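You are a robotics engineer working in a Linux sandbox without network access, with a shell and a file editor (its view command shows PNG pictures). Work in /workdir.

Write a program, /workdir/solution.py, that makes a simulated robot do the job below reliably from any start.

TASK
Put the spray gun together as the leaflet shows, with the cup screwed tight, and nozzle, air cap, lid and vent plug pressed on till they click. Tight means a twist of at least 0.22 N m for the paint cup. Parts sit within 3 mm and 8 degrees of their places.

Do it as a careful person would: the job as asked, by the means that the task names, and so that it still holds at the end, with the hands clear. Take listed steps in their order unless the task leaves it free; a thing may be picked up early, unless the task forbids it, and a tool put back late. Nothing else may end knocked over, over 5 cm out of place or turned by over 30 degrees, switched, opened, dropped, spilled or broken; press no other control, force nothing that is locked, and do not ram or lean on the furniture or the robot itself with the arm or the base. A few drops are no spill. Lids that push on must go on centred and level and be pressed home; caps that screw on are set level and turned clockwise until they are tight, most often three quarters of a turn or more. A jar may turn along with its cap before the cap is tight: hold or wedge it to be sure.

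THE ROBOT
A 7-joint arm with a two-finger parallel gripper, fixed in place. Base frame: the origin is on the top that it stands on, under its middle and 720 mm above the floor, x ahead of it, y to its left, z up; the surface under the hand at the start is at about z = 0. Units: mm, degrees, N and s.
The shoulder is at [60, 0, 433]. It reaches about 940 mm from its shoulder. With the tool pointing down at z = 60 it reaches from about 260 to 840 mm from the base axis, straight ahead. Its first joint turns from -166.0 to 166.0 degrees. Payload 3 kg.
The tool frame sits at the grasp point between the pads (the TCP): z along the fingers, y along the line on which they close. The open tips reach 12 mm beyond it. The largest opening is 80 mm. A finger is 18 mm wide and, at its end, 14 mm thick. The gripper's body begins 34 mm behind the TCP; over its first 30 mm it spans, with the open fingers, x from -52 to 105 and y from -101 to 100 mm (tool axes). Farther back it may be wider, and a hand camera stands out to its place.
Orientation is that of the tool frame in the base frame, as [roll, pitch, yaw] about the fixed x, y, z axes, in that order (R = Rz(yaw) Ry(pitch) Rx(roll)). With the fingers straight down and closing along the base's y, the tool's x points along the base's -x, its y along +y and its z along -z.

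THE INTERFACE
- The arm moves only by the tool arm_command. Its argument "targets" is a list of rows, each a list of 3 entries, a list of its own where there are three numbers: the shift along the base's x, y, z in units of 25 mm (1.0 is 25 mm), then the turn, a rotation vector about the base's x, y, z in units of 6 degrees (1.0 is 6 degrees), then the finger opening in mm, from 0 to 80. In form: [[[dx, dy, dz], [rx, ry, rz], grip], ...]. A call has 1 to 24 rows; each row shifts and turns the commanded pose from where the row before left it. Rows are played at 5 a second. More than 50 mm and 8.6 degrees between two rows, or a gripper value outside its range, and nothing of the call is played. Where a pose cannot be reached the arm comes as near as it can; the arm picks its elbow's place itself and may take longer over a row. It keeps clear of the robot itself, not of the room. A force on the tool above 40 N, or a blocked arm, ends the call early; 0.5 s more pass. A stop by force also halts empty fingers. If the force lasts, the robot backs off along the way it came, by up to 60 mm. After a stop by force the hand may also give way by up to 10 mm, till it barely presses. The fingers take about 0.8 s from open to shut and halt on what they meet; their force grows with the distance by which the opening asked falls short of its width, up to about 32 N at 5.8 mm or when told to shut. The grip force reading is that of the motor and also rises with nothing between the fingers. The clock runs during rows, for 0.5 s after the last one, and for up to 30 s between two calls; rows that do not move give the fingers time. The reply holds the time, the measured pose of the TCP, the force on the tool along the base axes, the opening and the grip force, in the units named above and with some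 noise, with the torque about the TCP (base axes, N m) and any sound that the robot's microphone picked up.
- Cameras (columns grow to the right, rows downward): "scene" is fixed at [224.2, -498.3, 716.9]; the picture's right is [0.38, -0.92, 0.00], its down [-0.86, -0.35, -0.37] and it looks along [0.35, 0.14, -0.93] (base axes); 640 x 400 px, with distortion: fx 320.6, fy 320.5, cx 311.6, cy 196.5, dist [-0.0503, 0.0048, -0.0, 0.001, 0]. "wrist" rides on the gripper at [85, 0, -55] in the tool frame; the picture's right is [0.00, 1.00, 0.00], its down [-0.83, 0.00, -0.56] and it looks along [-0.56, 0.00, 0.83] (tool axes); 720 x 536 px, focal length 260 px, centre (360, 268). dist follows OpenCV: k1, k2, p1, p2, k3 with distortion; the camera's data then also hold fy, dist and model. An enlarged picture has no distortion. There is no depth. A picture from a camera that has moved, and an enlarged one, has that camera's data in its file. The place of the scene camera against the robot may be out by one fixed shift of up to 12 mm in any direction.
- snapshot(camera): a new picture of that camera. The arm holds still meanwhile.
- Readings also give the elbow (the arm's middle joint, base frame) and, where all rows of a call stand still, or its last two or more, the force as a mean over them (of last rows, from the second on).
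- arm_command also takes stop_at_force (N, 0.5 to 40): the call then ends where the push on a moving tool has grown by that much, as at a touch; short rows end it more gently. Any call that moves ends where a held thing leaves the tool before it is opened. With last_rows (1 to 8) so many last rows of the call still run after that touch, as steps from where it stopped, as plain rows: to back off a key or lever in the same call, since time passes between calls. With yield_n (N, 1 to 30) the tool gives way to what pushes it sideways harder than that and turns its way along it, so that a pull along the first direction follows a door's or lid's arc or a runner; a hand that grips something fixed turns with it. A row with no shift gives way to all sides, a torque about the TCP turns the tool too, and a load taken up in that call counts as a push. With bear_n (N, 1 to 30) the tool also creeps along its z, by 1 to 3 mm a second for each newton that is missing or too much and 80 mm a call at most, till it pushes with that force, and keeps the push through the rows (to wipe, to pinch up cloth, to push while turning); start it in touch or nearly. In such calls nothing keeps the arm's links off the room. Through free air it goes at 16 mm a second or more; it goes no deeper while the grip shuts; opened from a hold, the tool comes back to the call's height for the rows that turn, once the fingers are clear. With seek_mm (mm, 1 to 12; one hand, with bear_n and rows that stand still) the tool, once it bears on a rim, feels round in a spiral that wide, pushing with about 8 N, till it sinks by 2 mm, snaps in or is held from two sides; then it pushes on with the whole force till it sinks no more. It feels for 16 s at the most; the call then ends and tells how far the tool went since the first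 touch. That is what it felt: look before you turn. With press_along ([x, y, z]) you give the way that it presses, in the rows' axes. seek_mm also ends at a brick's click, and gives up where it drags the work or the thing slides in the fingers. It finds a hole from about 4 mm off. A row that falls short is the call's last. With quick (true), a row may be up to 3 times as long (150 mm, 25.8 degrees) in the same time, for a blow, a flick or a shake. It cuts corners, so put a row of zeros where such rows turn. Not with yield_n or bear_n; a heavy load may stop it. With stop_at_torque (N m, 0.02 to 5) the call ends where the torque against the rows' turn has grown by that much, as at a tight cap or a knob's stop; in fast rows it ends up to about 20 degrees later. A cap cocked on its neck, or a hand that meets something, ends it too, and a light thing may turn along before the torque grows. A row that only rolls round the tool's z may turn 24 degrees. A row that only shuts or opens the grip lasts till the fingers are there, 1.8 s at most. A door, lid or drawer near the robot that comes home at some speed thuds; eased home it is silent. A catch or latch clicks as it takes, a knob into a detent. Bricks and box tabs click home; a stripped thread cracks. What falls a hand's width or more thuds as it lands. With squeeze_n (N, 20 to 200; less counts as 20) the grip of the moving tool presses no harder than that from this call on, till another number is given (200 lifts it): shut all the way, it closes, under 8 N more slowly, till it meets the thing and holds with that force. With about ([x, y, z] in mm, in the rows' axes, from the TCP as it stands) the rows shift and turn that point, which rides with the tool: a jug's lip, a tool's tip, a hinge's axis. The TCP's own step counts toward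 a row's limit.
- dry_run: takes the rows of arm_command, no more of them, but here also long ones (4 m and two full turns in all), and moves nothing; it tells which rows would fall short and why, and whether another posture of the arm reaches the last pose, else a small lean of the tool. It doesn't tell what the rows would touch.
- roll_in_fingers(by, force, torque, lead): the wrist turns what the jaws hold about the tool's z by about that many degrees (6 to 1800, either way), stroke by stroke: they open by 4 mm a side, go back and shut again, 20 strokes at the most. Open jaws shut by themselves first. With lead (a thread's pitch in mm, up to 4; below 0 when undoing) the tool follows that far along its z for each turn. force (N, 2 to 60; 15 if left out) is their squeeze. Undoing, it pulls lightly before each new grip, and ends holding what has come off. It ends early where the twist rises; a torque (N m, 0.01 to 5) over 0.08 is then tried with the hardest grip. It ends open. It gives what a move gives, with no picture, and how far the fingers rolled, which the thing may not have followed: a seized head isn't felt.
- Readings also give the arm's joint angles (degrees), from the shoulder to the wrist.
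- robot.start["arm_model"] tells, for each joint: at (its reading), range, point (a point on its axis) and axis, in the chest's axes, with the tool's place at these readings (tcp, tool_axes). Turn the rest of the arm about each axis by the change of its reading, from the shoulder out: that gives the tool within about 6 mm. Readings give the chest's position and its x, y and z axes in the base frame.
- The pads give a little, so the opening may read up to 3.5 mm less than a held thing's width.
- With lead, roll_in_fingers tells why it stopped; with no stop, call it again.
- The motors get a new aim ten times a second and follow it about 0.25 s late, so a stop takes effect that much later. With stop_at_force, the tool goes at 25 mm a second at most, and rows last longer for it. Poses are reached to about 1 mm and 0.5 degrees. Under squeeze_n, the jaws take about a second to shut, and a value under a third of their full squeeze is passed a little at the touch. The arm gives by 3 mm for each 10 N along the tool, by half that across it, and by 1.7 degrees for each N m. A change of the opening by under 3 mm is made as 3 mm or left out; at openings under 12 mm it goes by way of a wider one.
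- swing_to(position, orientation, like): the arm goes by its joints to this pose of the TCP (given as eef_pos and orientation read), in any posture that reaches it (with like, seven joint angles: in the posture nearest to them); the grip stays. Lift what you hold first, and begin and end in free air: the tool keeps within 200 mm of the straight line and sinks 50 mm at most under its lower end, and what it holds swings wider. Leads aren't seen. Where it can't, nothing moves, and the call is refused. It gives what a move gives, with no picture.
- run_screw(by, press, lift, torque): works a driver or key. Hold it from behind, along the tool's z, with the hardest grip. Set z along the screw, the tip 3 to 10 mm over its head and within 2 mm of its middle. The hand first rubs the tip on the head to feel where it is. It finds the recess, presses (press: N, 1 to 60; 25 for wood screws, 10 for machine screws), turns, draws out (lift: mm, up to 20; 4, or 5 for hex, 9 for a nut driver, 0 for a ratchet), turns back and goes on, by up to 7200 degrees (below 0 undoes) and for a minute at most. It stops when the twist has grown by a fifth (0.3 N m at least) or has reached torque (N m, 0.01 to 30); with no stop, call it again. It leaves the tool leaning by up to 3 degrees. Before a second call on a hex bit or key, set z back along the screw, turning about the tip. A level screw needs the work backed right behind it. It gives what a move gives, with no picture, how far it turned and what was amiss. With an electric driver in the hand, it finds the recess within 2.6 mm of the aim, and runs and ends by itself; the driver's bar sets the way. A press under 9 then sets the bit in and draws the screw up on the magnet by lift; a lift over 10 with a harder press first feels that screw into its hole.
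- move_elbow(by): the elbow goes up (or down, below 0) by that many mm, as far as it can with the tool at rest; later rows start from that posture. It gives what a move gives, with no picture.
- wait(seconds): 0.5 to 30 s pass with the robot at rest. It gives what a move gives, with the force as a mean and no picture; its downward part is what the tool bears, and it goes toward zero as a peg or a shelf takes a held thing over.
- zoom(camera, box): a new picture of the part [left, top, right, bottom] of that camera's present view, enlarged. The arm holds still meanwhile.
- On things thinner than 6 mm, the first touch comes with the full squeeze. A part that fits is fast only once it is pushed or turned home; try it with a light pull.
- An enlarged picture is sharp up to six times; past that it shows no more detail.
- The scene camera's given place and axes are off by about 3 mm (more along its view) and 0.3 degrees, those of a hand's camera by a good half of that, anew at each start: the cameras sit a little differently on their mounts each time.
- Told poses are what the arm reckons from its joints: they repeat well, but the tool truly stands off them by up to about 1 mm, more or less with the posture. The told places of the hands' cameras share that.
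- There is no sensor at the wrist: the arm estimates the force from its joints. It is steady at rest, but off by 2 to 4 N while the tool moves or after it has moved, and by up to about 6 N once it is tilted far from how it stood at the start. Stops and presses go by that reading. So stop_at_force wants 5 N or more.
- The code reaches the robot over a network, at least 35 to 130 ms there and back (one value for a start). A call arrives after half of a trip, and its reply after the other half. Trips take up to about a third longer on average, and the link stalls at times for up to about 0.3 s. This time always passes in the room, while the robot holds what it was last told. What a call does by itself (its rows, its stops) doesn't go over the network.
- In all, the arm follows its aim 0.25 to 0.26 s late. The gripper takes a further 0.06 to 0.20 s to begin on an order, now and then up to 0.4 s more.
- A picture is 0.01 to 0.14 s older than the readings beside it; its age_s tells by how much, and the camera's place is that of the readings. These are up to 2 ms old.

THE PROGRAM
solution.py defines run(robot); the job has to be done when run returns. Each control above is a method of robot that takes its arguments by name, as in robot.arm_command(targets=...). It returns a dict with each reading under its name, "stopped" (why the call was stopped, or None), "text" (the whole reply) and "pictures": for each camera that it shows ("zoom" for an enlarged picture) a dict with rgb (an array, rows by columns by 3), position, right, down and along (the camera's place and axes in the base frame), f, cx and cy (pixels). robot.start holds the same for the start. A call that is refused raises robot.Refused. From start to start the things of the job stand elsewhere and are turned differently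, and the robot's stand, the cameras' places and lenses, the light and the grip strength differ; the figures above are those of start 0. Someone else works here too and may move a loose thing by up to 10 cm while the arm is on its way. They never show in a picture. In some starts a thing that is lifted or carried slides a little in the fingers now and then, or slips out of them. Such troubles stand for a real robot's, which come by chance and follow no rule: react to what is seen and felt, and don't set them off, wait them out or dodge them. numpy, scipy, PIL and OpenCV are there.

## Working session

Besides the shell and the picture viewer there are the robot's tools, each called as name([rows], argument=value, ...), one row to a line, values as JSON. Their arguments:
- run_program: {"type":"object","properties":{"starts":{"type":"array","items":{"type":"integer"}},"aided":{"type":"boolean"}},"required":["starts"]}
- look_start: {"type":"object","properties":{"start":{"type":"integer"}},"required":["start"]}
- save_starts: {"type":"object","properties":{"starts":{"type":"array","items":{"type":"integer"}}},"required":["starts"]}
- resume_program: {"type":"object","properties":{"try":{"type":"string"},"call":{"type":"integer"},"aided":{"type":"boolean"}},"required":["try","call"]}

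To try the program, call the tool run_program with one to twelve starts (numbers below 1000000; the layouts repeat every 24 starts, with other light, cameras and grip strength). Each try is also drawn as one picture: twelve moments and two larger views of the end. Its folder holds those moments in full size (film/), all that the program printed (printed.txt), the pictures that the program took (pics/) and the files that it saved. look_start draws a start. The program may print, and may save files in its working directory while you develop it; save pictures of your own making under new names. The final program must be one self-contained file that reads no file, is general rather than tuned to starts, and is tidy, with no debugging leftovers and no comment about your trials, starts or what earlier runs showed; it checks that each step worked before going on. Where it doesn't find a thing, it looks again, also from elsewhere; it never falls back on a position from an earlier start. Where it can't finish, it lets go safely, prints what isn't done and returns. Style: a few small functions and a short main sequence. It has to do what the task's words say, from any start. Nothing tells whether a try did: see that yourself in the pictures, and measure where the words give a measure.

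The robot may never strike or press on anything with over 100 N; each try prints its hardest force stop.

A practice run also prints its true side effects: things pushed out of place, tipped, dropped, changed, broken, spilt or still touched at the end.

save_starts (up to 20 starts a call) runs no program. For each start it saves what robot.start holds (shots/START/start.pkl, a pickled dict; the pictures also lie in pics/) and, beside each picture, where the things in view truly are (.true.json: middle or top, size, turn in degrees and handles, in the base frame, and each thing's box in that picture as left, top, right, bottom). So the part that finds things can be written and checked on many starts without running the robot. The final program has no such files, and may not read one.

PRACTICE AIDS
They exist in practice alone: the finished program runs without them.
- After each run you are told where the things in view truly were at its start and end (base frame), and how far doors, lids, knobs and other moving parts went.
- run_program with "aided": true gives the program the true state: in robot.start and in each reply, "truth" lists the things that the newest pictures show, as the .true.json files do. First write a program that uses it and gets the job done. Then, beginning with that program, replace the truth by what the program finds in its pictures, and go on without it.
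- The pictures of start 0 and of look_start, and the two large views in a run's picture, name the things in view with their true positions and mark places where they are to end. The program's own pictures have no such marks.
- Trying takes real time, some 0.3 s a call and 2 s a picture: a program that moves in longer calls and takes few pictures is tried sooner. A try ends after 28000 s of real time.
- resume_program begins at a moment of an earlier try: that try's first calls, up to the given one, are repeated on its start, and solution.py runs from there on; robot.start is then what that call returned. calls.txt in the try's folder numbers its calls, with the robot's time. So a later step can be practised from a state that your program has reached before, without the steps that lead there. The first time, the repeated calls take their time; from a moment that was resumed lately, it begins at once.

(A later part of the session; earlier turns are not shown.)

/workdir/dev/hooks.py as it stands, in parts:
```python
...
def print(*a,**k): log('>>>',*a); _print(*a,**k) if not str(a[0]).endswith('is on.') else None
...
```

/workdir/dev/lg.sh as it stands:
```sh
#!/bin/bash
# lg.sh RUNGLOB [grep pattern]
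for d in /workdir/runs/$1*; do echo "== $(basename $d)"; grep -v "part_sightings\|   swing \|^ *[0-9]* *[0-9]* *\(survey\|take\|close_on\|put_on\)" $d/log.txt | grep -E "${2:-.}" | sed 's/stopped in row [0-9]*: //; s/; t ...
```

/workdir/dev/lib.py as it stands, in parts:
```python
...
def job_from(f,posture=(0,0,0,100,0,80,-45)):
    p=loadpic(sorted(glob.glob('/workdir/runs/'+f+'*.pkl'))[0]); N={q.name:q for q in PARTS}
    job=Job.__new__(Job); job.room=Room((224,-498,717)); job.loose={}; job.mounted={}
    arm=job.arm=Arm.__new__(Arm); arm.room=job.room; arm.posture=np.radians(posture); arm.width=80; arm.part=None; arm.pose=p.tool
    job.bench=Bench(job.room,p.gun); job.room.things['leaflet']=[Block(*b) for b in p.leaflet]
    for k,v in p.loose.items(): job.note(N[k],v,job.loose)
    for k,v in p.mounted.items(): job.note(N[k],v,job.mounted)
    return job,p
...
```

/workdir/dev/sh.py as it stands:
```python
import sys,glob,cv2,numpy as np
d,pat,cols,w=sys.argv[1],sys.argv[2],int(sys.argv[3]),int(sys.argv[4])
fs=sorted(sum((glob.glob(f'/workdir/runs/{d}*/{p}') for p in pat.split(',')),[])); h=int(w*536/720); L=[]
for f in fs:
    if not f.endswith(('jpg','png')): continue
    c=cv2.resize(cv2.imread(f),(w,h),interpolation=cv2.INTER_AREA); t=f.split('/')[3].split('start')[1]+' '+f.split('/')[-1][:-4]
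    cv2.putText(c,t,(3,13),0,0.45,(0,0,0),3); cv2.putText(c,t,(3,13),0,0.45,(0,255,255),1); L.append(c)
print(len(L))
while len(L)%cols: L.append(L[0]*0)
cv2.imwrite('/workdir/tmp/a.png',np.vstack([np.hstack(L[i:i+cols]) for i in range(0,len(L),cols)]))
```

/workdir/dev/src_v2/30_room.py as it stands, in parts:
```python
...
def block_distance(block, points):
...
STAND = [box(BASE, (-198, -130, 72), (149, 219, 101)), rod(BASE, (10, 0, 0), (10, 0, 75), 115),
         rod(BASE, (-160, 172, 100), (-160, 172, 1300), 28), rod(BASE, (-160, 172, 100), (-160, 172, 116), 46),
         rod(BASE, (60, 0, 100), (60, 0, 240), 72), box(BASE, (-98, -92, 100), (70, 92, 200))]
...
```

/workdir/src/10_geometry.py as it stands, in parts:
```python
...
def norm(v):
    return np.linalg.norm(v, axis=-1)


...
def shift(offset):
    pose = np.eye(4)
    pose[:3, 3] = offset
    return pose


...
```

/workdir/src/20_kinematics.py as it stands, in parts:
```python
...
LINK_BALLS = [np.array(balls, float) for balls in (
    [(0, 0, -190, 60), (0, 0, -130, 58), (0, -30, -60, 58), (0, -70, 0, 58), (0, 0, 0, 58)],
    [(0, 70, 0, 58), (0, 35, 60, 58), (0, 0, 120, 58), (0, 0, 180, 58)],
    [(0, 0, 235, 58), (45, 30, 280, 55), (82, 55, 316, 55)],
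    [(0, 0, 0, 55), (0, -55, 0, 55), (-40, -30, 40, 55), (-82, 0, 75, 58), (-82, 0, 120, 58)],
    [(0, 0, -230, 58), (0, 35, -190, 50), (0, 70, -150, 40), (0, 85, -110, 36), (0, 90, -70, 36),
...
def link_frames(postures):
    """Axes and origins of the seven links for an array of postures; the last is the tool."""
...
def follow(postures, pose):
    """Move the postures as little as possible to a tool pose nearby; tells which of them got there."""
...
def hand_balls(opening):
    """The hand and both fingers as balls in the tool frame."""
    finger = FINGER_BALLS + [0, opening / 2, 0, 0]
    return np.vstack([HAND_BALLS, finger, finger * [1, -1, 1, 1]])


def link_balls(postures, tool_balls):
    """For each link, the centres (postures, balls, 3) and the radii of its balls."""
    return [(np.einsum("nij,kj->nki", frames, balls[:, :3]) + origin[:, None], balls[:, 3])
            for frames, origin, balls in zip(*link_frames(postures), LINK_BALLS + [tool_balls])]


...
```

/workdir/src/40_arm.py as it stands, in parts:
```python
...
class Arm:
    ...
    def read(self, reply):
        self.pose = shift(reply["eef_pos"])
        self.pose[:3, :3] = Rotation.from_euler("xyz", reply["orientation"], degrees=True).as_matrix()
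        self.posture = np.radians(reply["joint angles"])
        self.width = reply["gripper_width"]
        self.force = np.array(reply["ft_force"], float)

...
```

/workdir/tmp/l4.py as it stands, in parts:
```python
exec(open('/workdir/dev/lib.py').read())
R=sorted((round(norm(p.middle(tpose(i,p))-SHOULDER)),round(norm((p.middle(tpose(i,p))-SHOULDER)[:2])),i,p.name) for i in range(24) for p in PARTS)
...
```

run_program(starts=[106,91,84,85,86,87], aided=true)

```text
start 106: the program ran to its end; ended at 753 s after 449 calls; force stops 0; side effects: none; picture: runs/032_start106/film.png
truly, at the start (base frame, mm): paint strainer middle [444.0, -173.0, 19.0], turned -111.0 degrees; cup seal middle [759.0, -253.0, 21.0], turned -158.0 degrees; cup sieve middle [127.0, -485.0, 16.0], turned 135.0 degrees; fluid nozzle middle [237.0, -277.0, 28.0], turned -90.0 degrees; air cap middle [161.0, -278.0, 35.0], turned 0.0 degrees; paint cup middle [592.0, -180.0, 24.0], turned 111.0 degrees; cup lid middle [85.0, -349.0, 18.0], turned -15.0 degrees; vent plug middle [529.0, -372.0, 8.0], turned 29.0 degrees
truly, at the end (base frame, mm): air cap middle [395.0, -298.0, 125.0], turned 90.0 degrees; paint cup middle [450.0, -298.0, 192.0], turned -57.0 degrees; cup lid middle [450.0, -298.0, 243.0], turned -16.0 degrees; vent plug middle [450.0, -298.0, 263.0], turned 116.0 degrees; spray gun leaflet middle [491.0, -528.0, 133.0], turned 175.0 degrees
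Trouble with the cup: it is not in the fingers.

start 91: the program ran to its end; ended at 1388 s after 850 calls; force stops 0; side effects: none; picture: runs/032_start91/film.png
truly, at the start (base frame, mm): paint strainer middle [394.0, 242.0, 24.0], turned -92.0 degrees; cup seal middle [230.0, 193.0, 29.0], turned 0.0 degrees; cup sieve middle [722.0, 161.0, 16.0], turned 4.0 degrees; fluid nozzle middle [713.0, 227.0, 28.0], turned 90.0 degrees; air cap middle [790.0, 228.0, 35.0], turned 180.0 degrees; paint cup middle [371.0, 372.0, 24.0], turned 118.0 degrees; cup lid middle [619.0, 174.0, 18.0], turned 30.0 degrees; vent plug middle [159.0, 155.0, 8.0], turned -61.0 degrees; spray gun leaflet middle [496.0, 568.0, 133.0], turned -1.0 degrees
truly, at the end (base frame, mm): cup sieve middle [501.0, 248.0, 231.0], turned 9.0 degrees; air cap middle [556.0, 248.0, 125.0], turned 94.0 degrees; paint cup middle [500.0, 248.0, 192.0], turned -77.0 degrees; cup lid middle [500.0, 248.0, 243.0], turned 34.0 degrees; vent plug middle [159.0, 155.0, 8.0], turned -61.0 degrees
Trouble with the lid: it is not in the fingers.
Trouble with the vent plug: it could not be taken the right way.
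Trouble with the vent plug: it could not be taken the right way.
Trouble with the vent plug: it could not be taken the right way.
Trouble with the vent plug: it could not be taken the right way.
Trouble with the vent plug: it could not be taken the right way.
Trouble with the vent plug: it could not be taken the right way.
Trouble with the vent plug: it could not be taken the right way.
Trouble with the vent plug: it could not be taken the right way.
Trouble with the vent plug: it could not be taken the right way.
Stopped, as the vent plug would not go on. Not done: vent plug.

start 84: the program ran to its end; ended at 777 s after 502 calls; force stops 0; side effects: none; picture: runs/032_start84/film.png
truly, at the start (base frame, mm): paint strainer middle [709.0, 519.0, 19.0], turned -112.0 degrees; cup seal middle [652.0, 375.0, 21.0], turned -125.0 degrees; cup sieve middle [273.0, 204.0, 16.0], turned 164.0 degrees; fluid nozzle middle [364.0, 42.0, 28.0], turned -45.0 degrees; air cap middle [310.0, -12.0, 35.0], turned 45.0 degrees; paint cup middle [591.0, 106.0, 24.0], turned 57.0 degrees; cup lid middle [337.0, 271.0, 18.0], turned 56.0 degrees; vent plug middle [767.0, 305.0, 8.0], turned 70.0 degrees
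truly, at the end (base frame, mm): cup seal middle [529.0, 178.0, 149.0], turned -120.0 degrees; air cap middle [490.0, 139.0, 125.0], turned 135.0 degrees; paint cup middle [529.0, 178.0, 192.0], turned -29.0 degrees; cup lid middle [529.0, 178.0, 243.0], turned 141.0 degrees; vent plug middle [529.0, 178.0, 263.0], turned 121.0 degrees; spray gun leaflet middle [807.0, 73.0, 133.0], turned -136.0 degrees
Trouble with the lid: it is not in the fingers.
Trouble with the lid: it is not in the fingers.
Trouble with the lid: it is not in the fingers.

start 85: the program ran to its end; ended at 810 s after 525 calls; force stops 1, the hardest at 40 N; side effects: none; picture: runs/032_start85/film.png
truly, at the start (base frame, mm): paint strainer middle [342.0, -109.0, 19.0], turned -67.0 degrees; cup seal middle [309.0, 87.0, 29.0], turned 45.0 degrees; cup sieve middle [490.0, 412.0, 16.0], turned 178.0 degrees; fluid nozzle middle [626.0, 453.0, 28.0], turned 135.0 degrees; air cap middle [680.0, 508.0, 35.0], turned -135.0 degrees; paint cup middle [488.0, 162.0, 24.0], turned -24.0 degrees; cup lid middle [742.0, 343.0, 18.0], turned 52.0 degrees; vent plug middle [352.0, 350.0, 8.0], turned 9.0 degrees
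truly, at the end (base frame, mm): cup seal middle [462.0, 318.0, 149.0], turned 45.0 degrees; air cap middle [500.0, 356.0, 125.0], turned 135.0 degrees; paint cup middle [461.0, 317.0, 192.0], turned -164.0 degrees; cup lid middle [461.0, 317.0, 243.0], turned 51.0 degrees; vent plug middle [461.0, 317.0, 263.0], turned -14.0 degrees; spray gun leaflet middle [217.0, 483.0, 133.0], turned 38.0 degrees
Trouble with the strainer: it is not in the fingers.
Trouble with the cup: it is not in the fingers.
Trouble with the lid: it is not in the fingers.

start 86: the program ran to its end; ended at 700 s after 446 calls; force stops 0; side effects: none; picture: runs/032_start86/film.png
truly, at the start (base frame, mm): paint strainer middle [486.0, 323.0, 19.0], turned -111.0 degrees; cup seal middle [182.0, 74.0, 21.0], turned 47.0 degrees; cup sieve middle [438.0, 171.0, 16.0], turned 49.0 degrees; fluid nozzle middle [555.0, 453.0, 28.0], turned 135.0 degrees; air cap middle [609.0, 508.0, 35.0], turned -135.0 degrees; paint cup middle [212.0, 288.0, 24.0], turned 98.0 degrees; cup lid middle [433.0, 524.0, 18.0], turned -128.0 degrees; vent plug middle [368.0, 214.0, 8.0], turned -122.0 degrees
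truly, at the end (base frame, mm): cup seal middle [390.0, 318.0, 149.0], turned 43.0 degrees; air cap middle [429.0, 356.0, 125.0], turned -45.0 degrees; paint cup middle [390.0, 317.0, 192.0], turned 175.0 degrees; cup lid middle [390.0, 317.0, 243.0], turned -133.0 degrees; vent plug middle [390.0, 317.0, 263.0], turned -86.0 degrees
Trouble with the air cap: it is not in the fingers.
Trouble with the seal: a move fell short.
Trouble with the seal: a move fell short.

start 87: the program ran to its end; ended at 304 s after 225 calls; force stops 9, the hardest at 175 N; side effects: gun seal is still touched; picture: runs/032_start87/film.png
truly, at the start (base frame, mm): paint strainer middle [387.0, 149.0, 24.0], turned -13.0 degrees; cup seal middle [191.0, 97.0, 21.0], turned -8.0 degrees; cup sieve middle [576.0, 13.0, 16.0], turned -10.0 degrees; fluid nozzle middle [713.0, 127.0, 28.0], turned 90.0 degrees; air cap middle [790.0, 128.0, 35.0], turned 180.0 degrees; paint cup middle [487.0, 274.0, 24.0], turned -178.0 degrees; cup lid middle [590.0, 265.0, 18.0], turned 15.0 degrees; vent plug middle [493.0, 65.0, 8.0], turned -74.0 degrees
truly, at the end (base frame, mm): paint strainer middle [500.0, 148.0, 168.0], turned -91.0 degrees; cup seal middle [190.0, 95.0, 21.0], turned -8.0 degrees; cup sieve middle [576.0, 13.0, 16.0], turned -10.0 degrees; air cap middle [556.0, 148.0, 125.0], turned -90.0 degrees; paint cup middle [487.0, 274.0, 24.0], turned -178.0 degrees; cup lid middle [590.0, 265.0, 18.0], turned 15.0 degrees; vent plug middle [493.0, 65.0, 8.0], turned -74.0 degrees; spray gun leaflet middle [426.0, 443.0, 133.0], turned -6.0 degrees
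Trouble with the seal: a move fell short.
Trouble with the seal: it was stopped on its way.
Trouble with the seal: it was stopped on its way.
Trouble with the seal: it was stopped on its way.
Trouble with the seal: it was stopped on its way.
Trouble with the seal: it was stopped on its way.
Trouble with the seal: it was stopped on its way.
Trouble with the seal: it was stopped on its way.
Trouble with the seal: it was stopped on its way.
Stopped, as the seal would not go on. Not done: seal, cup, sieve, lid, vent plug.
The hand could not be parked: it was stopped on its way.
```

```bash
cd /workdir; dev/lg.sh 032_start87 . 260 | awk '$1>=150' | head -70
```

```text
== 032_start87
 155 220 look_in_hand True [-0.06 0.22 -0.15 -0.1 -0.49 -0.18] 0.88 0.90 w 9.6 err [0.32 -1.04 0.06] v029_handstrainer 0.6s
 156 226 carry 19 top 235 [78. 53. -55. 105. 4. 91. -45.] off [0. -0. -0. 0. 0. -0. -0.]
 159 228 look_in_hand True [-1.12 -0.38 -0.54 -0.37 -0.41 -0.65] 0.76 0.86 w 9.6 err [-0.32 -0.83 -1.22] v030_handstrainer 0.7s
 161 229 look_at_seat [-0.17 -0.26 0.04] 0.67 v031_seatstrainer 0.4s
 170 240 look_at_seat [0.1 -0.22 0.02] 0.66 v032_seatstrainer 0.4s
 170 240 look_on_gun [0.05 0.02 -0.35] 0.86 col 0.63 HELD tilt 1.0 [-0.63 0.58 1.05] v033_onstrainer 0.8s
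 170 240 feel_in True 0.8s
 177 249 look_at_seat [-0.14 -0.6 0.12] 0.70 0.3s
 177 249 look_on_gun [-0.04 0.21 0.81] 0.77 col 0.61 tilt 1.6 [-0.63 0.58 0.05] v034_onstrainer 0.5s
 177 249 >>> The strainer is on.
 177 249 choose_taking seal direct c7.0 lean -30 tilt 30 open 12 held [-9.1 0. 12.96] at [-310. -52. 20.] 4.3s
 181 259 best_sighting v035_closeseal 0.2s
 181 259 look_before_taking [1.21 -0.35 0.01 0.02 -0.62 -0.05] 0.87 0.88 err [0.26 -0.92 -0.74] v036_preseal 1.8s
 190 272 . {} at [-310.57 -52.26 39.5 ] F [1.3 0. 0.5] w 27.4 ["out of reach, approached as far as the arm can: row 2 (row 2: the arm would meet the robot's body; short by 4.0 mm and 0.0 degrees)"]
 191 272 . {} at [-310.27 -52.36 39.4 ] F [1.3 -0.1 0.3] w 27.4 ["out of reach, approached as far as the arm can: row 1 (row 1: the arm would meet the robot's body; short by 4.0 mm and 0.0 degrees)"]
 191 272 >>> Trouble with the seal: a move fell short.
 191 272 get_clear
 192 273 . {'stop_at_force': 15} at [-310.27 -52.36 39.4 ] F [1.2 -0.2 0.4] w 27.4 ["out of reach, approached as far as the arm can: row 1 (row 1: the arm would meet the robot's body; short by 4.0 mm and 0.0 degrees)"]
 194 274 look_in_hand True [0.32 -0.36 0.2 -0.03 -1.45 -0.02] 0.76 0.76 w 27.4 err [0.72 -0.28 -0.56] v037_handseal 0.8s
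 195 276 . {} at [-311.07 -52.56 33.3 ] F [1.8 -1.49 1.3 ] w 27.8 the force on the tool passed its limit at 61 N []
 195 276 carry 20 top 240 [68. 39. -18. 160. 77. 31. -40.] off [1. 8. 34. 41. 54. -45. -25.]
 195 276 >>> Trouble with the seal: it was stopped on its way.
 195 276 get_clear
 196 277 . {'stop_at_force': 15} at [-311.17 -52.56 38.5 ] F [1.4 -1.4 0.2] w 27.8 ["out of reach, approached as far as the arm can: row 2 (row 2: the arm would meet the robot's body; short by 3.0 mm and 0.0 degrees)"]
 198 278 look_in_hand True [0.03 -0.01 -1.1 0.11 -0.34 0.07] 0.75 0.75 w 27.8 err [0.31 -0.49 -0.59] v038_handseal 0.8s
 199 280 . {} at [-311.37 -52.86 33.2 ] F [1. -0.5 1.7] w 27.8 the force on the tool passed its limit at 86 N []
 199 280 carry 20 top 239 [68. 39. -18. 160. 77. 31. -40.] off [1. 8. 33. 41. 54. -46. -25.]
 199 280 >>> Trouble with the seal: it was stopped on its way.
 199 280 get_clear
 200 281 . {'stop_at_force': 15} at [-311.37 -52.96 34.7 ] F [1.3 -0.5 0.5] w 27.4 ["out of reach, approached as far as the arm can: row 2 (row 2: the arm would meet the robot's body; short by 4.0 mm and 0.0 degrees)"]
 202 282 look_in_hand True [0.14 0.07 -0.17 0.07 0.02 0.05] 0.74 0.75 w 27.4 err [0.06 -0.72 -0.08] v039_handseal 0.6s
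 202 282 lay_down
 203 283 . {} at [-311.07 -52.86 33.3 ] F [1.3 0.1 0.6] w 27.8 the force on the tool passed its limit at 88 N []
 203 283 carry 21 top 66 [67. 39. -18. 160. 77. 31. -40.] off [30. -17. 27. 31. 33. -23. 5.]
 203 283 >>> Trouble with the seal: it was stopped on its way.
 203 283 get_clear
 204 284 . {'stop_at_force': 15} at [-311.17 -52.76 34.5 ] F [1.9 -0.99 0.1 ] w 27.4 ["out of reach, approached as far as the arm can: row 2 (row 2: the arm would meet the robot's body; short by 4.0 mm and 0.0 degrees)"]
 206 285 look_in_hand True [0.23 -0.37 -0.02 0.02 -0. 0.02] 0.75 0.75 w 27.4 err [0.17 -0.92 -0.15] v040_handseal 0.6s
 206 285 lay_down
 207 287 . {} at [-311.07 -52.96 33.1 ] F [1.6 -1. 1. ] w 27.4 the force on the tool passed its limit at 57 N []
 207 287 carry 21 top 65 [67. 39. -18. 160. 77. 31. -40.] off [30. -17. 27. 31. 33. -23. 5.]
 207 287 >>> Trouble with the seal: it was stopped on its way.
 207 287 get_clear
 208 288 . {'stop_at_force': 15} at [-311.17 -52.76 35.1 ] F [1.8 -0.69 0.8 ] w 27.4 ["out of reach, approached as far as the arm can: row 2 (row 2: the arm would meet the robot's body; short by 4.0 mm and 0.0 degrees)"]
 210 289 look_in_hand True [0.03 -0.05 -0.07 0.07 0.26 0.04] 0.76 0.76 w 27.4 err [0.17 -0.97 -0.47] v041_handseal 0.8s
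 210 289 lay_down
 211 291 . {} at [-310.87 -53.06 33.4 ] F [1.7 -0.09 0.9 ] w 27.8 the force on the tool passed its limit at 120 N []
 211 291 carry 21 top 65 [67. 39. -18. 160. 77. 31. -40.] off [30. -17. 27. 31. 33. -22. 5.]
 211 291 >>> Trouble with the seal: it was stopped on its way.
 211 291 get_clear
 212 292 . {'stop_at_force': 15} at [-310.87 -53.06 35.1 ] F [0.2 -0.1 0.2] w 27.4 ["out of reach, approached as far as the arm can: row 2 (row 2: the arm would meet the robot's body; short by 4.0 mm and 0.0 degrees)"]
 214 292 look_in_hand True [0.08 0.34 0.1 0.04 -0.19 0.02] 0.76 0.76 w 27.4 err [0.39 -0.95 -0.42] v042_handseal 0.8s
 214 292 lay_down
 215 294 . {} at [-310.47 -52.76 33.2 ] F [0.4 -0.5 1. ] w 27.4 the force on the tool passed its limit at 175 N []
 215 294 carry 21 top 65 [67. 39. -18. 160. 76. 31. -40.] off [30. -17. 27. 31. 33. -23. 5.]
 215 294 >>> Trouble with the seal: it was stopped on its way.
 215 294 get_clear
 216 296 . {'stop_at_force': 15} at [-310.57 -52.96 36. ] F [0.3 -0.2 0.9] w 27.4 ["out of reach, approached as far as the arm can: row 2 (row 2: the arm would meet the robot's body; short by 4.0 mm and 0.0 degrees)"]
 218 296 look_in_hand True [-0.07 -0.03 -0.1 0.04 0.51 0.02] 0.76 0.77 w 27.4 err [0.72 -0.85 -0.57] v043_handseal 0.7s
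 218 296 lay_down
 219 298 . {} at [-310.77 -52.26 33.4 ] F [2. -0.99 0.9 ] w 27.4 the force on the tool passed its limit at 51 N ["out of reach, approached as far as the arm can: row 2 (row 2: the arm would meet the robot's body; short by 4.0 mm and 0.0 degrees)"]
 219 298 carry 21 top 65 [67. 39. -17. 160. 76. 31. -40.] off [30. -16. 27. 30. 33. -22. 5.]
 219 298 >>> Trouble with the seal: it was stopped on its way.
 219 298 get_clear
 220 299 . {'stop_at_force': 15} at [-310.87 -52.66 37.4 ] F [0.3 -0.8 1.1] w 27.4 ["out of reach, approached as far as the arm can: row 2 (row 2: the arm would meet the robot's body; short by 4.0 mm and 0.0 degrees)"]
 222 300 look_in_hand True [0.05 0.03 -0.01 -0.03 -0.02 -0.02] 0.76 0.77 w 27.4 err [0.5 -0.53 -0.03] v044_handseal 0.6s
 222 300 lay_down
 223 302 . {} at [-310.27 -53.16 33.1 ] F [1.6 -1.2 1.6] w 27.4 the force on the tool passed its limit at 64 N ["out of reach, approached as far as the arm can: row 2 (row 2: the arm would meet the robot's body; short by 3.0 mm and 0.0 degrees)"]
 223 302 carry 21 top 65 [67. 39. -17. 160. 76. 31. -40.] off [30. -16. 27. 30. 33. -22. 5.]
```

View /workdir/runs/032_start87/film.png

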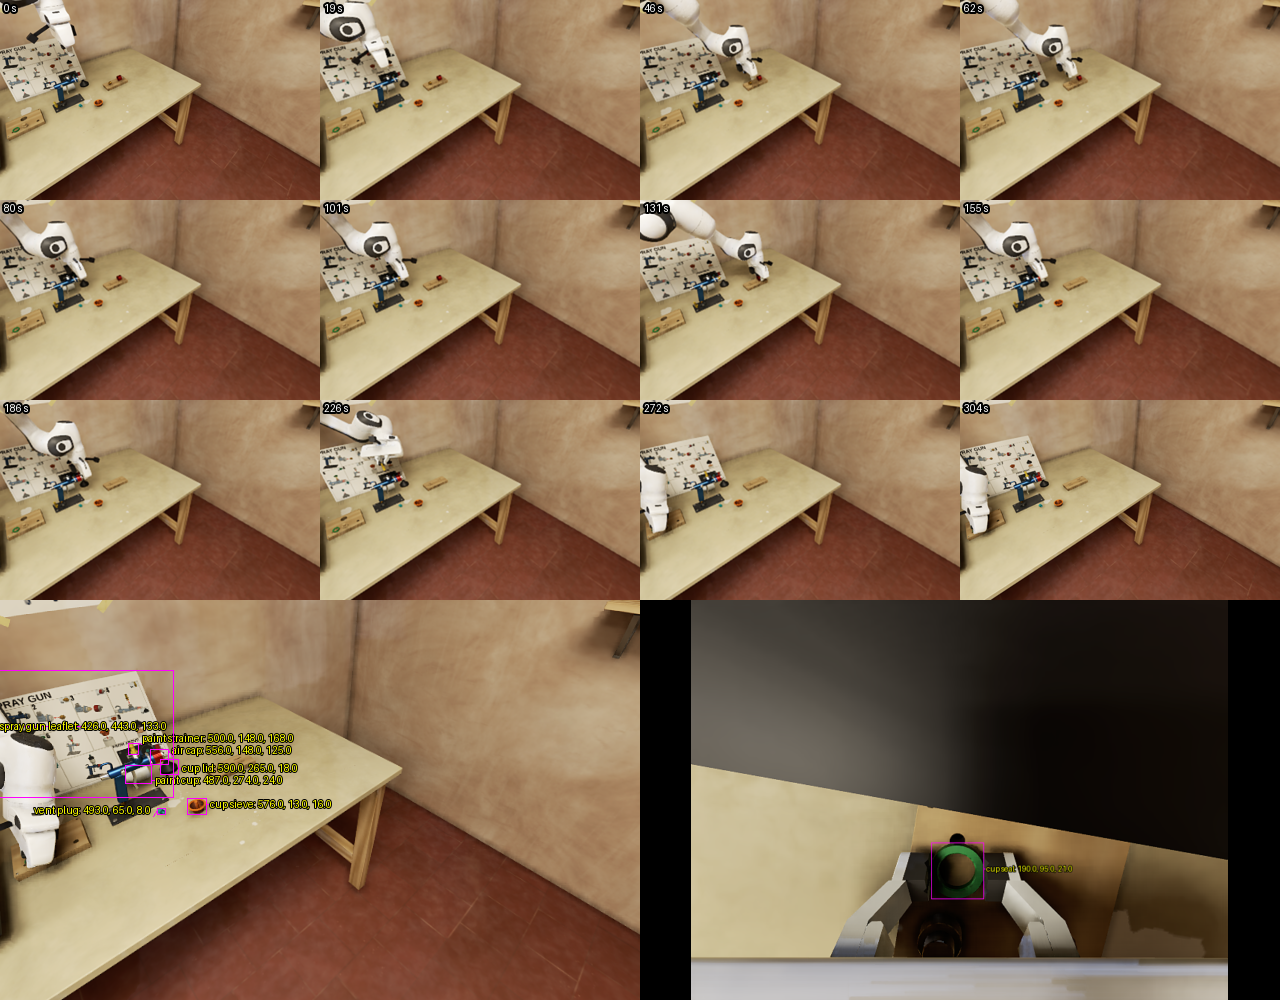

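```bash
cd /workdir; dev/lg.sh 032_start86 . 260 | grep -A40 "strainer is on" | head -50; grep -l "robot's body" runs/*/log.txt | head -30; head -c 1500 runs/032_start87/calls.txt; sed -n 186,196p runs/032_start87/calls.txt | cut -c1-400
```

```text
 173 226 >>> The strainer is on.
 173 226 choose_taking seal direct c7.8 lean -30 tilt 30 open 12 held [-9.1 0. 12.96] at [-318. -25. 20.] 4.4s
 177 236 best_sighting v035_closeseal 0.3s
 177 236 look_before_taking [-0.16 0.19 -0. -0.19 -0.5 -0.06] 0.88 0.88 err [0.62 0.6 -0.74] v036_preseal 1.6s
 179 240 . {'stop_at_force': 12} at [-308.81 -38.31 75.1 ] F [-0.21 2.48 2.4 ] w 40.9 ["out of reach, approached as far as the arm can: row 1 (row 1: the arm would meet the robot's body; short by 6.0 mm and 0.0 degrees)"]
 180 241 . {'stop_at_force': 12} at [-308.95 -38.31 75.2 ] F [-0.21 2.33 2.4 ] w 40.9 ["out of reach, approached as far as the arm can: row 1 (row 1: the arm would meet the robot's body; short by 21.0 mm and 0.0 degrees)"]
 180 241 >>> Trouble with the seal: a move fell short.
 180 241 get_clear
 180 241 choose_taking seal direct c7.6 lean -30 tilt 29 open 12 held [-9.1 -0. 12.96] at [-318. -24. 20.] 2.2s
 184 246 best_sighting v037_closeseal 0.2s
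 184 246 look_before_taking [0.13 -0.32 0. -0.19 -0.42 -0.05] 0.87 0.87 err [0.73 0.29 -0.74] v038_preseal 1.5s
 186 249 . {'stop_at_force': 12} at [-308.88 -38.38 79. ] F [0.28 1.56 0.2 ] w 40.9 ["out of reach, approached as far as the arm can: row 1 (row 1: the arm would meet the robot's body; short by 9.0 mm and 0.0 degrees)"]
 187 250 . {'stop_at_force': 12} at [-308.88 -38.38 79.1 ] F [0.28 1.41 0.3 ] w 40.9 ["out of reach, approached as far as the arm can: row 1 (row 1: the arm would meet the robot's body; short by 13.0 mm and 0.0 degrees)"]
 187 250 >>> Trouble with the seal: a move fell short.
 187 250 get_clear
 187 250 choose_taking seal direct c8.0 lean -45 tilt 44 open 12 held [-9.48 0. 12.68] at [-318. -25. 20.] 1.5s
 192 257 best_sighting v039_closeseal 0.2s
 192 257 look_before_taking [-0.01 0.05 -0. 0.1 0.17 0.03] 0.86 0.87 err [0.73 0.34 -0.74] v040_preseal 1.3s
 206 272 look_in_hand True [-0.46 0.26 -0.37 0.12 -1.6 -0.02] 0.92 0.92 w 27.3 err [0.5 -0.05 -0.39] v041_handseal 0.8s
 207 277 carry 19 top 240 [16. 22. 15. 123. 28. 73. 30.] off [-0. 0. 0. -0. -0. 0. -0.]
 210 279 look_in_hand True [-0.69 -0.37 -0.29 0.09 -0.64 0.05] 0.90 0.91 w 27.0 err [0.25 0.31 0.02] v042_handseal 0.6s
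 212 281 look_at_seat [0.11 -0.52 0.02] 0.78 v043_seatseal 0.3s
 219 289 . {'stop_at_force': 8} at [1.65 -2.72 176.7 ] F [0.43 2.55 1.4 ] w 27.0 FSTOP []
 220 306 . {'bear_n': 10, 'seek_mm': 2.5} at [1.79 -1.73 168.1 ] F [0.49 -4.74 8.1 ] w 27.0 ['went: [-0.3, 0.7, -8.8]']
 221 310 . {'stop_at_force': 15} at [1.79 -1.87 161.8 ] F [0.35 1.06 1.6 ] w 27.0 FSTOP []
 223 311 look_at_seat [0.13 -0.2 0.01] 0.75 v044_seatseal 0.3s
 223 311 look_on_gun [0.47 0.56 -0.86] 0.69 col 0.28 HELD tilt 1.4 [0.67 0.67 0.25] v045_onseal 0.7s
 223 311 feel_in True 0.8s
 229 317 look_at_seat [0.68 -0.33 -0.39] 0.78 0.3s
 229 317 look_on_gun [0.51 0.15 0.2 ] 0.74 col 0.63 tilt 0.7 [0.67 0.67 0.25] v046_onseal 0.5s
 239 334 . {'stop_at_force': 7} at [0.38 0.25 163.7 ] F [0. 0.71 0. ] w 23.2 FSTOP []
 240 337 . {'stop_at_force': 16} at [0.52 0.25 163.7 ] F [-1.13 0.57 1.2 ] w 23.2 FSTOP []
 243 340 press_home True 0.3s
 246 343 look_at_seat [0.54 -0.17 -0.02] 0.80 0.3s
 246 343 look_on_gun [0.2 -0.01 -0.83] 0.77 col 0.66 tilt 0.4 [0.67 0.67 0.25] v047_onseal 0.4s
 246 343 >>> The seal is on.
 246 343 choose_taking cup direct c3.7 lean 90 tilt 0 open 12 held [40.63 0. 3.2 ] at [-145. 105. 25.] 1.7s
 250 354 best_sighting v048_closecup 0.5s
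 250 354 look_before_taking [-0.86 -0.24 -0.01 -0.24 -0.03 0.06] 0.75 0.75 err [0.08 0.1 1.04] v049_precup 2.0s
 264 369 look_in_hand True [-0.84 -0.6 0.54 -0. -0.09 -0.14] 0.68 0.68 w 48.7 err [0.14 -0.58 -0.51] v050_handcup 0.9s
 265 377 carry 22 top 266 [112. 22. -42. 151. -105. 72. -187.] off [-4. -2. 4. -0. -1. 2. -1.]
runs/032_start86/log.txt
runs/032_start87/log.txt
1 0.8 s arm_command
2 0.9 s zoom
3 3.2 s swing_to
4 4.0 s arm_command
5 4.1 s zoom
6 7.7 s swing_to
7 8.5 s arm_command
8 8.6 s snapshot
9 13.6 s swing_to
10 14.4 s arm_command
11 15.2 s arm_command
12 15.3 s zoom
13 16.9 s arm_command
14 17.7 s arm_command
15 17.8 s zoom
16 19.4 s arm_command
17 20.2 s arm_command
18 20.3 s zoom
19 23.1 s swing_to
20 23.9 s arm_command
21 24.0 s zoom
22 31.4 s swing_to
23 32.2 s arm_command
24 32.3 s zoom
25 35.3 s swing_to
26 36.1 s arm_command
27 36.2 s zoom
28 39.5 s swing_to
29 40.3 s arm_command
30 40.4 s zoom
31 45.8 s swing_to
32 46.6 s arm_command
33 46.7 s zoom
34 49.5 s arm_command
35 51.4 s arm_command
36 52.8 s arm_command
37 53.6 s arm_command
38 54.4 s arm_command
39 55.2 s arm_command
40 56.0 s arm_command
41 57.2 s arm_command
42 58.2 s arm_command
43 59.0 s arm_command
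44 60.1 s arm_command
45 61.4 s arm_command
46 62.2 s arm_command
47 62.3 s zoom
48 65.5 s arm_command
49 66.9 s arm_command
50 67.7 s arm_command
51 67.8 s zoom
52 69.4 s arm_command
53 69.5 s zoom
54 70.7 s arm_command
55 71.5 s arm_command
56 72.3 s arm_command
57 73.1 s arm_command
58 73.9 s arm_command
59 74.7 s arm_command
60 77.5 s arm_command
61 80.1 s arm_command
62 80.9 s arm_command
63 81.0 s zoom
64 83.1 s arm_command
65 84.5 s arm_command
66 85.9 s arm_command
67 86.7 s arm_command
68 86.8 s zoom
69 88.2 s swing_to
70 89.6 s arm_command
71 90.8 s arm_command
72 92.0 s arm_command
73 92.8 s arm_command
74 96.4 s arm_command
75 101.0 s arm_command
7186 267.2 s arm_command
187 268.4 s arm_command
188 269.6 s arm_command
189 270.4 s arm_command
190 271.6 s arm_command
191 272.4 s arm_command
192 273.2 s arm_command
193 274.0 s arm_command
194 274.1 s zoom
195 276.1 s arm_command
196 277.1 s arm_command
```

```bash
cd /workdir; dev/lg.sh 032_start91 . 260 | grep -A50 "lid is on" | head -60; cat dev/lib.py
```

```text
 350 574 >>> The lid is on.
 355 587 best_sighting v068_closeventplug 0.2s
 355 587 push_clear vent plug
 360 596 . {'stop_at_force': 8} at [-353.67 -131.96 24.8 ] F [-3. -2.21 1.4 ] w 79.8 FSTOP []
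 364 599 best_sighting v069_closeventplug 0.3s
 367 606 best_sighting v070_closeventplug 0.3s
 367 606 push_clear vent plug
 371 613 . {'stop_at_force': 8} at [-354.38 -130.36 24.3 ] F [-1.79 -2.6 1.4 ] w 79.8 FSTOP []
 375 616 best_sighting v071_closeventplug 0.3s
 378 624 best_sighting v072_closeventplug 0.3s
 378 624 push_clear vent plug
 382 630 . {'stop_at_force': 8} at [-354.68 -129.26 24.7 ] F [-3.2 -0.51 0.8 ] w 80.1 FSTOP []
 386 634 best_sighting v073_closeventplug 0.3s
 389 641 best_sighting v074_closeventplug 0.3s
 389 641 push_clear vent plug
 393 648 . {'stop_at_force': 8} at [-354.28 -131.46 25.1 ] F [-3.8 -1.41 3.1 ] w 80.1 FSTOP []
 397 652 best_sighting v075_closeventplug 0.2s
 400 658 best_sighting v076_closeventplug 0.3s
 400 658 push_clear vent plug
 404 665 . {'stop_at_force': 8} at [-354.48 -130.36 24.7 ] F [-2.9 -1.61 0.5 ] w 79.8 FSTOP []
 408 668 best_sighting v077_closeventplug 0.2s
 408 668 >>> Trouble with the vent plug: it could not be taken the right way.
 408 668 get_clear
 411 675 best_sighting v078_closeventplug 0.3s
 411 675 push_clear vent plug
 415 682 . {'stop_at_force': 8} at [-353.88 -130.46 25.4 ] F [-2.7 -1.71 0.4 ] w 79.8 FSTOP []
 419 686 best_sighting v079_closeventplug 0.2s
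 422 692 best_sighting v080_closeventplug 0.3s
 422 692 push_clear vent plug
 426 699 . {'stop_at_force': 8} at [-354.88 -128.96 24.4 ] F [-3.7 -0.41 1.6 ] w 80.1 FSTOP []
 430 702 best_sighting v081_closeventplug 0.3s
 433 710 best_sighting v082_closeventplug 0.3s
 433 710 push_clear vent plug
 437 717 . {'stop_at_force': 8} at [-354.38 -129.86 24.8 ] F [-3.1 -1.31 1.8 ] w 79.8 FSTOP []
 441 720 best_sighting v083_closeventplug 0.3s
 444 728 best_sighting v084_closeventplug 0.3s
 444 728 push_clear vent plug
 448 735 . {'stop_at_force': 8} at [-354.08 -129.96 25. ] F [-2.4 -1.1 1.6] w 80.1 FSTOP []
 452 738 best_sighting v085_closeventplug 0.2s
 455 745 best_sighting v086_closeventplug 0.3s
 455 745 push_clear vent plug
 459 752 . {'stop_at_force': 8} at [-354.38 -130.46 24.9 ] F [-2.9 -1.31 2. ] w 80.1 FSTOP []
 463 756 best_sighting v087_closeventplug 0.2s
 463 756 >>> Trouble with the vent plug: it could not be taken the right way.
 463 756 get_clear
 466 762 best_sighting v088_closeventplug 0.3s
 466 762 push_clear vent plug
 470 769 . {'stop_at_force': 8} at [-354.28 -129.76 24.7 ] F [-3.7 -1.01 3.1 ] w 80.1 FSTOP []
 474 773 best_sighting v089_closeventplug 0.3s
 477 781 best_sighting v090_closeventplug 0.3s
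 477 781 push_clear vent plug
import glob,pickle,os,sys,time
for _f in sorted(glob.glob('/workdir/src/*.py'))+['/workdir/dev/truthtab.py']:
    exec(compile(open(_f).read(),_f,'exec'))
np.set_printoptions(precision=2,suppress=True,linewidth=200)
def loadpic(f):
    d=pickle.load(open(f,'rb')); p=Picture.__new__(Picture); p.__dict__.update(d)
    if p.rgb.ndim<3: p.rgb=cv2.imdecode(p.rgb,1)
    return p
def pic(i,name): return loadpic(f'/workdir/data/{i}/{name}.pkl')
def gun_true(i): return shift(TRUTH[i]['O'])@spin(Z,TRUTH[i]['a'])
FULL={'nozzle':'fluid nozzle','cap':'air cap','strainer':'paint strainer','seal':'cup seal','cup':'paint cup','sieve':'cup sieve','lid':'cup lid','plug':'vent plug'}
def sheet(ims,cols,w,out='/workdir/tmp/a.png',labels=None):
    h=int(w*536/720); L=[]
    for k,im in enumerate(ims):
        if im.ndim==2: im=np.dstack([im]*3)
        c=cv2.resize(np.ascontiguousarray(im[:,:,::-1]),(w,h),interpolation=cv2.INTER_AREA)
        cv2.putText(c,str(labels[k] if labels else k),(3,13),0,0.45,(0,0,0),3); cv2.putText(c,str(labels[k] if labels else k),(3,13),0,0.45,(0,255,255),1); L.append(c)
    while len(L)%cols: L.append(L[0]*0)
    cv2.imwrite(out,np.vstack([np.hstack(L[i:i+cols]) for i in range(0,len(L),cols)]))
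def overlay(p,items,covers=(),gamma=1.0,up=1):
    im=(255*(p.rgb/255.)**gamma).astype(np.uint8).copy()
    if up>1: im=cv2.resize(im,None,fx=up,fy=up,interpolation=cv2.INTER_CUBIC)
    for k,(shape,pose) in enumerate(items):
        P,T=shape.edges(local(pose,p.eye)); P=carry(pose,P); ok=~p.hidden(P,covers)
        for (x,y) in (p.project(P[ok])+0.5)*up-0.5:
            if abs(x)<5000 and abs(y)<5000: cv2.circle(im,(int(x*16),int(y*16)),20,[(255,0,255),(0,255,0),(0,255,255)][k%3],-1,cv2.LINE_AA,4)
    return im
if os.path.exists('/workdir/data/mounts.pkl'): MOUNTS=pickle.load(open('/workdir/data/mounts.pkl','rb'))
def cpic(i,name):
    p=pic(i,name); p.pose=p.tool@MOUNTS[i][0]; return p
def wire(p,blocks,im=None,col=(255,0,255),gamma=0.8):
    if im is None: im=(255*(p.rgb/255.)**gamma).astype(np.uint8).copy()
    for b in blocks:
        if b.round:
            a=np.linspace(0,2*np.pi,25); L=[np.column_stack([np.cos(a),np.sin(a),0*a+s])*b.half for s in(-1,1)]
        else:
            C=grid([-1,1],[-1,1],[-1,1]); L=[np.array([c,d])*b.half for c in C for d in C if (c!=d).sum()==1 and c.sum()<d.sum()]
        for l in L:
            W=carry(b.pose,l)
            if local(p.pose,W)[:,2].min()>5: cv2.polylines(im,[(p.project(W)*16).astype(np.int32)],False,col,1,cv2.LINE_AA,4)
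    return im
SHORT=dict(zip(PARTS,'nozzle cap strainer seal cup sieve lid plug'.split()))
def true_pose(part,c,yaw,tilt):
    z=Z if tilt<45 else heading(yaw+(-90 if part is NOZZLE else 180))
    P=frame(c,z,np.cross(Z,z) if tilt>=45 else X); return P@shift((0,0,-part.length/2))
def tpose(i,part):
    c,yaw,tilt=TRUTH[i]['T'][FULL[SHORT[part]]]; P=true_pose(part,c,yaw-90*(part is PLUG and i in (2,9,16,21)),tilt)
    base={NOZZLE:18,CAP:18}.get(part,max(z for z in (0,5,18,26) if z<carry(P,part.skin)[:,2].min()+2)); return shift(Z*(base-carry(P,part.skin)[:,2].min()))@P
def leaflet_true(i):
    c,yaw,_=TRUTH[i]['T']['spray gun leaflet']; return shift((c[0],c[1],0))@spin(Z,yaw)
def scatter(sets,xr,yr,size=(760,760)):
    im=np.full((size[1],size[0],3),255,np.uint8); f=lambda x,y:(((x-xr[0])/(xr[1]-xr[0])*size[0]),((yr[1]-y)/(yr[1]-yr[0])*size[1]))
    for x in np.arange(np.ceil(xr[0]*2)/2,xr[1],0.5): a=int(f(x,0)[0]); im[:,a]=220; cv2.putText(im,'%.1f'%x,(a+2,size[1]-5),0,0.4,(0,0,0))
    for y in np.arange(np.ceil(yr[0]*2)/2,yr[1],0.5): a=min(int(f(0,y)[1]),size[1]-1); im[a]=220; cv2.putText(im,'%.1f'%y,(2,a-2),0,0.4,(0,0,0))
    for (x,y,c) in sets:
        a,b=f(x,y); ok=(a>0)&(a<size[0]-2)&(b>0)&(b<size[1]-2); im[b[ok].astype(int),a[ok].astype(int)]=c[::-1]; im[b[ok].astype(int)+1,a[ok].astype(int)]=c[::-1]
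    return im
def table_colour(p,G):
    px=p.project(carry(G,grid(np.arange(-450,450,15),np.arange(-280,120,15),[0]))); px=px[p.holds(px)].astype(int); return np.median(p.rgb[px[:,1],px[:,0]],0)
_tc={}
def cpic(i,name):
    p=pic(i,name); p.pose=p.tool@MOUNTS[i][0]
    if i not in _tc: _tc[i]=table_colour(pic(i,'survey0'),MOUNTS[i][1])
    p.table_colour=_tc[i]; return p
if os.path.exists('/workdir/data/leaflets.pkl'): LEAF=pickle.load(open('/workdir/data/leaflets.pkl','rb'))
def job_from(f,posture=(0,0,0,100,0,80,-45)):
    p=loadpic(sorted(glob.glob('/workdir/runs/'+f+'*.pkl'))[0]); N={q.name:q for q in PARTS}
    job=Job.__new__(Job); job.room=Room((224,-498,717)); job.loose={}; job.mounted={}
    arm=job.arm=Arm.__new__(Arm); arm.room=job.room; arm.posture=np.radians(posture); arm.width=80; arm.part=None; arm.pose=p.tool
    job.bench=Bench(job.room,p.gun); job.room.things['leaflet']=[Block(*b) for b in p.leaflet]
    for k,v in p.loose.items(): job.note(N[k],v,job.loose)
    for k,v in p.mounted.items(): job.note(N[k],v,job.mounted)
    return job,p
def desc(p,pl,pose):
    lean=np.degrees(np.arctan2(-pl.held[0,2],-pl.held[2,2])); g=pl.tool@pl.held
    return 'c%.1f l%.0f t%.0f o%.0f sk%.0f off%.0f'%(pl.cost,lean,angle_between(pl.tool[:3,2],-Z),pl.opening-p.width,angle_between(g[:3,2],pose[:3,2]),norm(carry(g,Z*sum(p.band[:2])/2)-carry(pose,Z*sum(p.band[:2])/2)))
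def topview(room,centre,span=300,extra=(),size=600):
    im=np.full((size,size,3),255,np.uint8); f=lambda P:np.column_stack([(P[:,0]-centre[0])/span*size+size/2,size/2-(P[:,1]-centre[1])/span*size])
    for n,bl in room.things.items():
        if n in('table','wall'): continue
        for b in bl:
            a=np.linspace(0,2*np.pi,24)
            P=np.vstack([np.column_stack([np.cos(a),np.sin(a),0*a+s])*b.half for s in(-1,1)]) if b.round else grid([-1,1],[-1,1],[-1,1])*b.half
            W=carry(b.pose,P); z=W[:,2].max(); cv2.polylines(im,[cv2.convexHull(f(W).astype(np.int32))],True,(0,0,int(min(255,z*2))),1)
    for P,c in extra:
        for x,y in f(P): cv2.circle(im,(int(x),int(y)),1,c,-1)
    return im
```

```bash
cd /workdir; export OMP_NUM_THREADS=1 OPENBLAS_NUM_THREADS=1; cat > tmp/c1.py <<'E'
exec(open('/workdir/dev/lib.py').read())
job,p=job_from('032_start87/v037')
q=np.radians([[68,39,-18,160,77,31,-40]])
print(p.tool, link_frames(q)[1][6])
def rep(q,tool):
    q=follow(q,tool)[0]
    print('posture',np.degrees(q))
    links=link_balls(q,hand_balls(28))
    for k in range(2,7):
        c,r=links[k]
        for j,b in enumerate(STAND):
            d=block_distance(b,c[0])-r
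            if d.min()<40: print('link',k,'stand',j,'%.1f'%d.min(),(LINK_BALLS+[hand_balls(28)])[k][d.argmin()])
    for a in range(7):
        for b in range(a+2,7):
            d=norm(links[a][0][0][:,None]-links[b][0][0][None])-links[a][1][:,None]-links[b][1]
            if d.min()<40: print('links',a,b,'%.1f'%d.min(),np.unravel_index(d.argmin(),d.shape))
rep(q,p.tool)
print('--- lower'); rep(q,shift(-7*Z)@p.tool)
job,p=job_from('032_start86/v036')
print(p.tool)
E
python3 tmp/c1.py; grep -B3 -A3 "swing" runs/032_start86/log.txt | awk '$1>=173 && $1<=192' | cut -c1-150; awk '$1>=177 && $1<=182' runs/032_start87/log.txt | cut -c1-150;  python3 dev/sh.py 032_start91 'v068*.jpg,v069*.jpg,v070*.jpg' 3 500
```

```text
[[ -0.85  -0.18  -0.49 189.96]
 [ -0.15   0.98  -0.09  95.55]
 [  0.5    0.    -0.87  39.59]
 [  0.     0.     0.     1.  ]] [[185.47  89.93  33.59]]
posture [[ 68.41  37.22 -18.9  160.43  75.55  31.28 -39.19]]
link 6 stand 0 17.6 [ 91.  -7. -62.  20.]
link 6 stand 4 23.8 [ 91.  -7. -62.  20.]
links 4 6 13.0 (np.int64(7), np.int64(70))
--- lower
posture [[ 67.77  38.92 -18.03 159.34  77.01  31.16 -40.42]]
link 6 stand 0 10.6 [ 91.  -7. -62.  20.]
link 6 stand 4 23.8 [ 91.  -7. -62.  20.]
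links 4 6 13.0 (np.int64(7), np.int64(70))
[[ -0.86   0.17  -0.48 201.74]
 [  0.15   0.98   0.09  71.12]
 [  0.49   0.01  -0.87  84.57]
 [  0.     0.     0.     1.  ]]
 173   226  survey
 173   226  take seal
 173   226   choose_taking seal direct c7.8 lean -30 tilt 30 open 12 held [-9.1   0.   12.96] at [-318.  -25.   20.] 4.4s
 174   226      swing [  30.    0.    1.  152.    5.   27. -121.] got [-11.   0.  11.   0.   1.  -0.  -1.]
 175   233      swing [ 85.  34. -45. 167.  79.  47. -33.] got [-4. -2.  2.  0. -1. -3.  0.]
 177   236     part_sightings seal [('0.86/0.88', [-318.0, -24.0, 20.0], 2), ('0.85/0.88', [-318.0, -24.0, 20.0], 2), ('0.85/0.88', [-318.0, -24.0, 20
 177   236    best_sighting v035_closeseal 0.3s
 177   236   look_before_taking [-0.16  0.19 -0.   -0.19 -0.5  -0.06] 0.88 0.88 err [ 0.62  0.6  -0.74] v036_preseal 1.6s
 180   241  survey
 180   241  take seal
 180   241   choose_taking seal direct c7.6 lean -30 tilt 29 open 12 held [-9.1  -0.   12.96] at [-318.  -24.   20.] 2.2s
 182   244      swing [ 86.  34. -45. 167.  80.  47. -33.] got [-4. -2.  3.  0. -2. -3.  1.]
 184   246     part_sightings seal [('0.84/0.87', [-318.0, -25.0, 20.0], 2), ('0.84/0.87', [-318.0, -25.0, 20.0], 2)] 0.2s
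 184   246    best_sighting v037_closeseal 0.2s
 184   246   look_before_taking [ 0.13 -0.32  0.   -0.19 -0.42 -0.05] 0.87 0.87 err [ 0.73  0.29 -0.74] v038_preseal 1.5s
 187   250  survey
 187   250  take seal
 187   250   choose_taking seal direct c8.0 lean -45 tilt 44 open 12 held [-9.48  0.   12.68] at [-318.  -25.   20.] 1.5s
 189   253      swing [ 20.  14. -23. 167.  36.  18.  -7.] got [-2. -0.  1.  0. -1. -0.  1.]
 190   255      swing [  4.  26.   5. 163.  33.  35.  -5.] got [-0. -0.  0.  0. -0. -0.  0.]
 192   257     part_sightings seal [('0.85/0.87', [-318.0, -25.0, 20.0], 0), ('0.85/0.87', [-318.0, -25.0, 20.0], 0), ('0.84/0.87', [-318.0, -25.0, 20
 192   257    best_sighting v039_closeseal 0.2s
 192   257   look_before_taking [-0.01  0.05 -0.    0.1   0.17  0.03] 0.86 0.87 err [ 0.73  0.34 -0.74] v040_preseal 1.3s
 177   249   look_at_seat [-0.14 -0.6   0.12] 0.70  0.3s
 177   249  look_on_gun [-0.04  0.21  0.81] 0.77 col 0.61  tilt 1.6 [-0.63  0.58  0.05] v034_onstrainer 0.5s
 177   249  >>> The strainer is on.
 177   249  survey
 177   249  take seal
 177   249   choose_taking seal direct c7.0 lean -30 tilt 30 open 12 held [-9.1   0.   12.96] at [-310.  -52.   20.] 4.3s
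 178   249      swing [ 64.  21. -14. 149.  37.  56. -35.] got [-4. -0.  3.  0. -1. -1.  1.]
 179   257      swing [ 77.  27. -32. 165.  61.  36. -29.] got [-4. -1.  3.  0. -2. -1.  1.]
 181   259     part_sightings seal [('0.85/0.88', [-309.0, -52.0, 20.0], 2)] 0.2s
 181   259    best_sighting v035_closeseal 0.2s
 181   259   look_before_taking [ 1.21 -0.35  0.01  0.02 -0.62 -0.05] 0.87 0.88 err [ 0.26 -0.92 -0.74] v036_preseal 1.8s
 181   259   close_on seal
3
```

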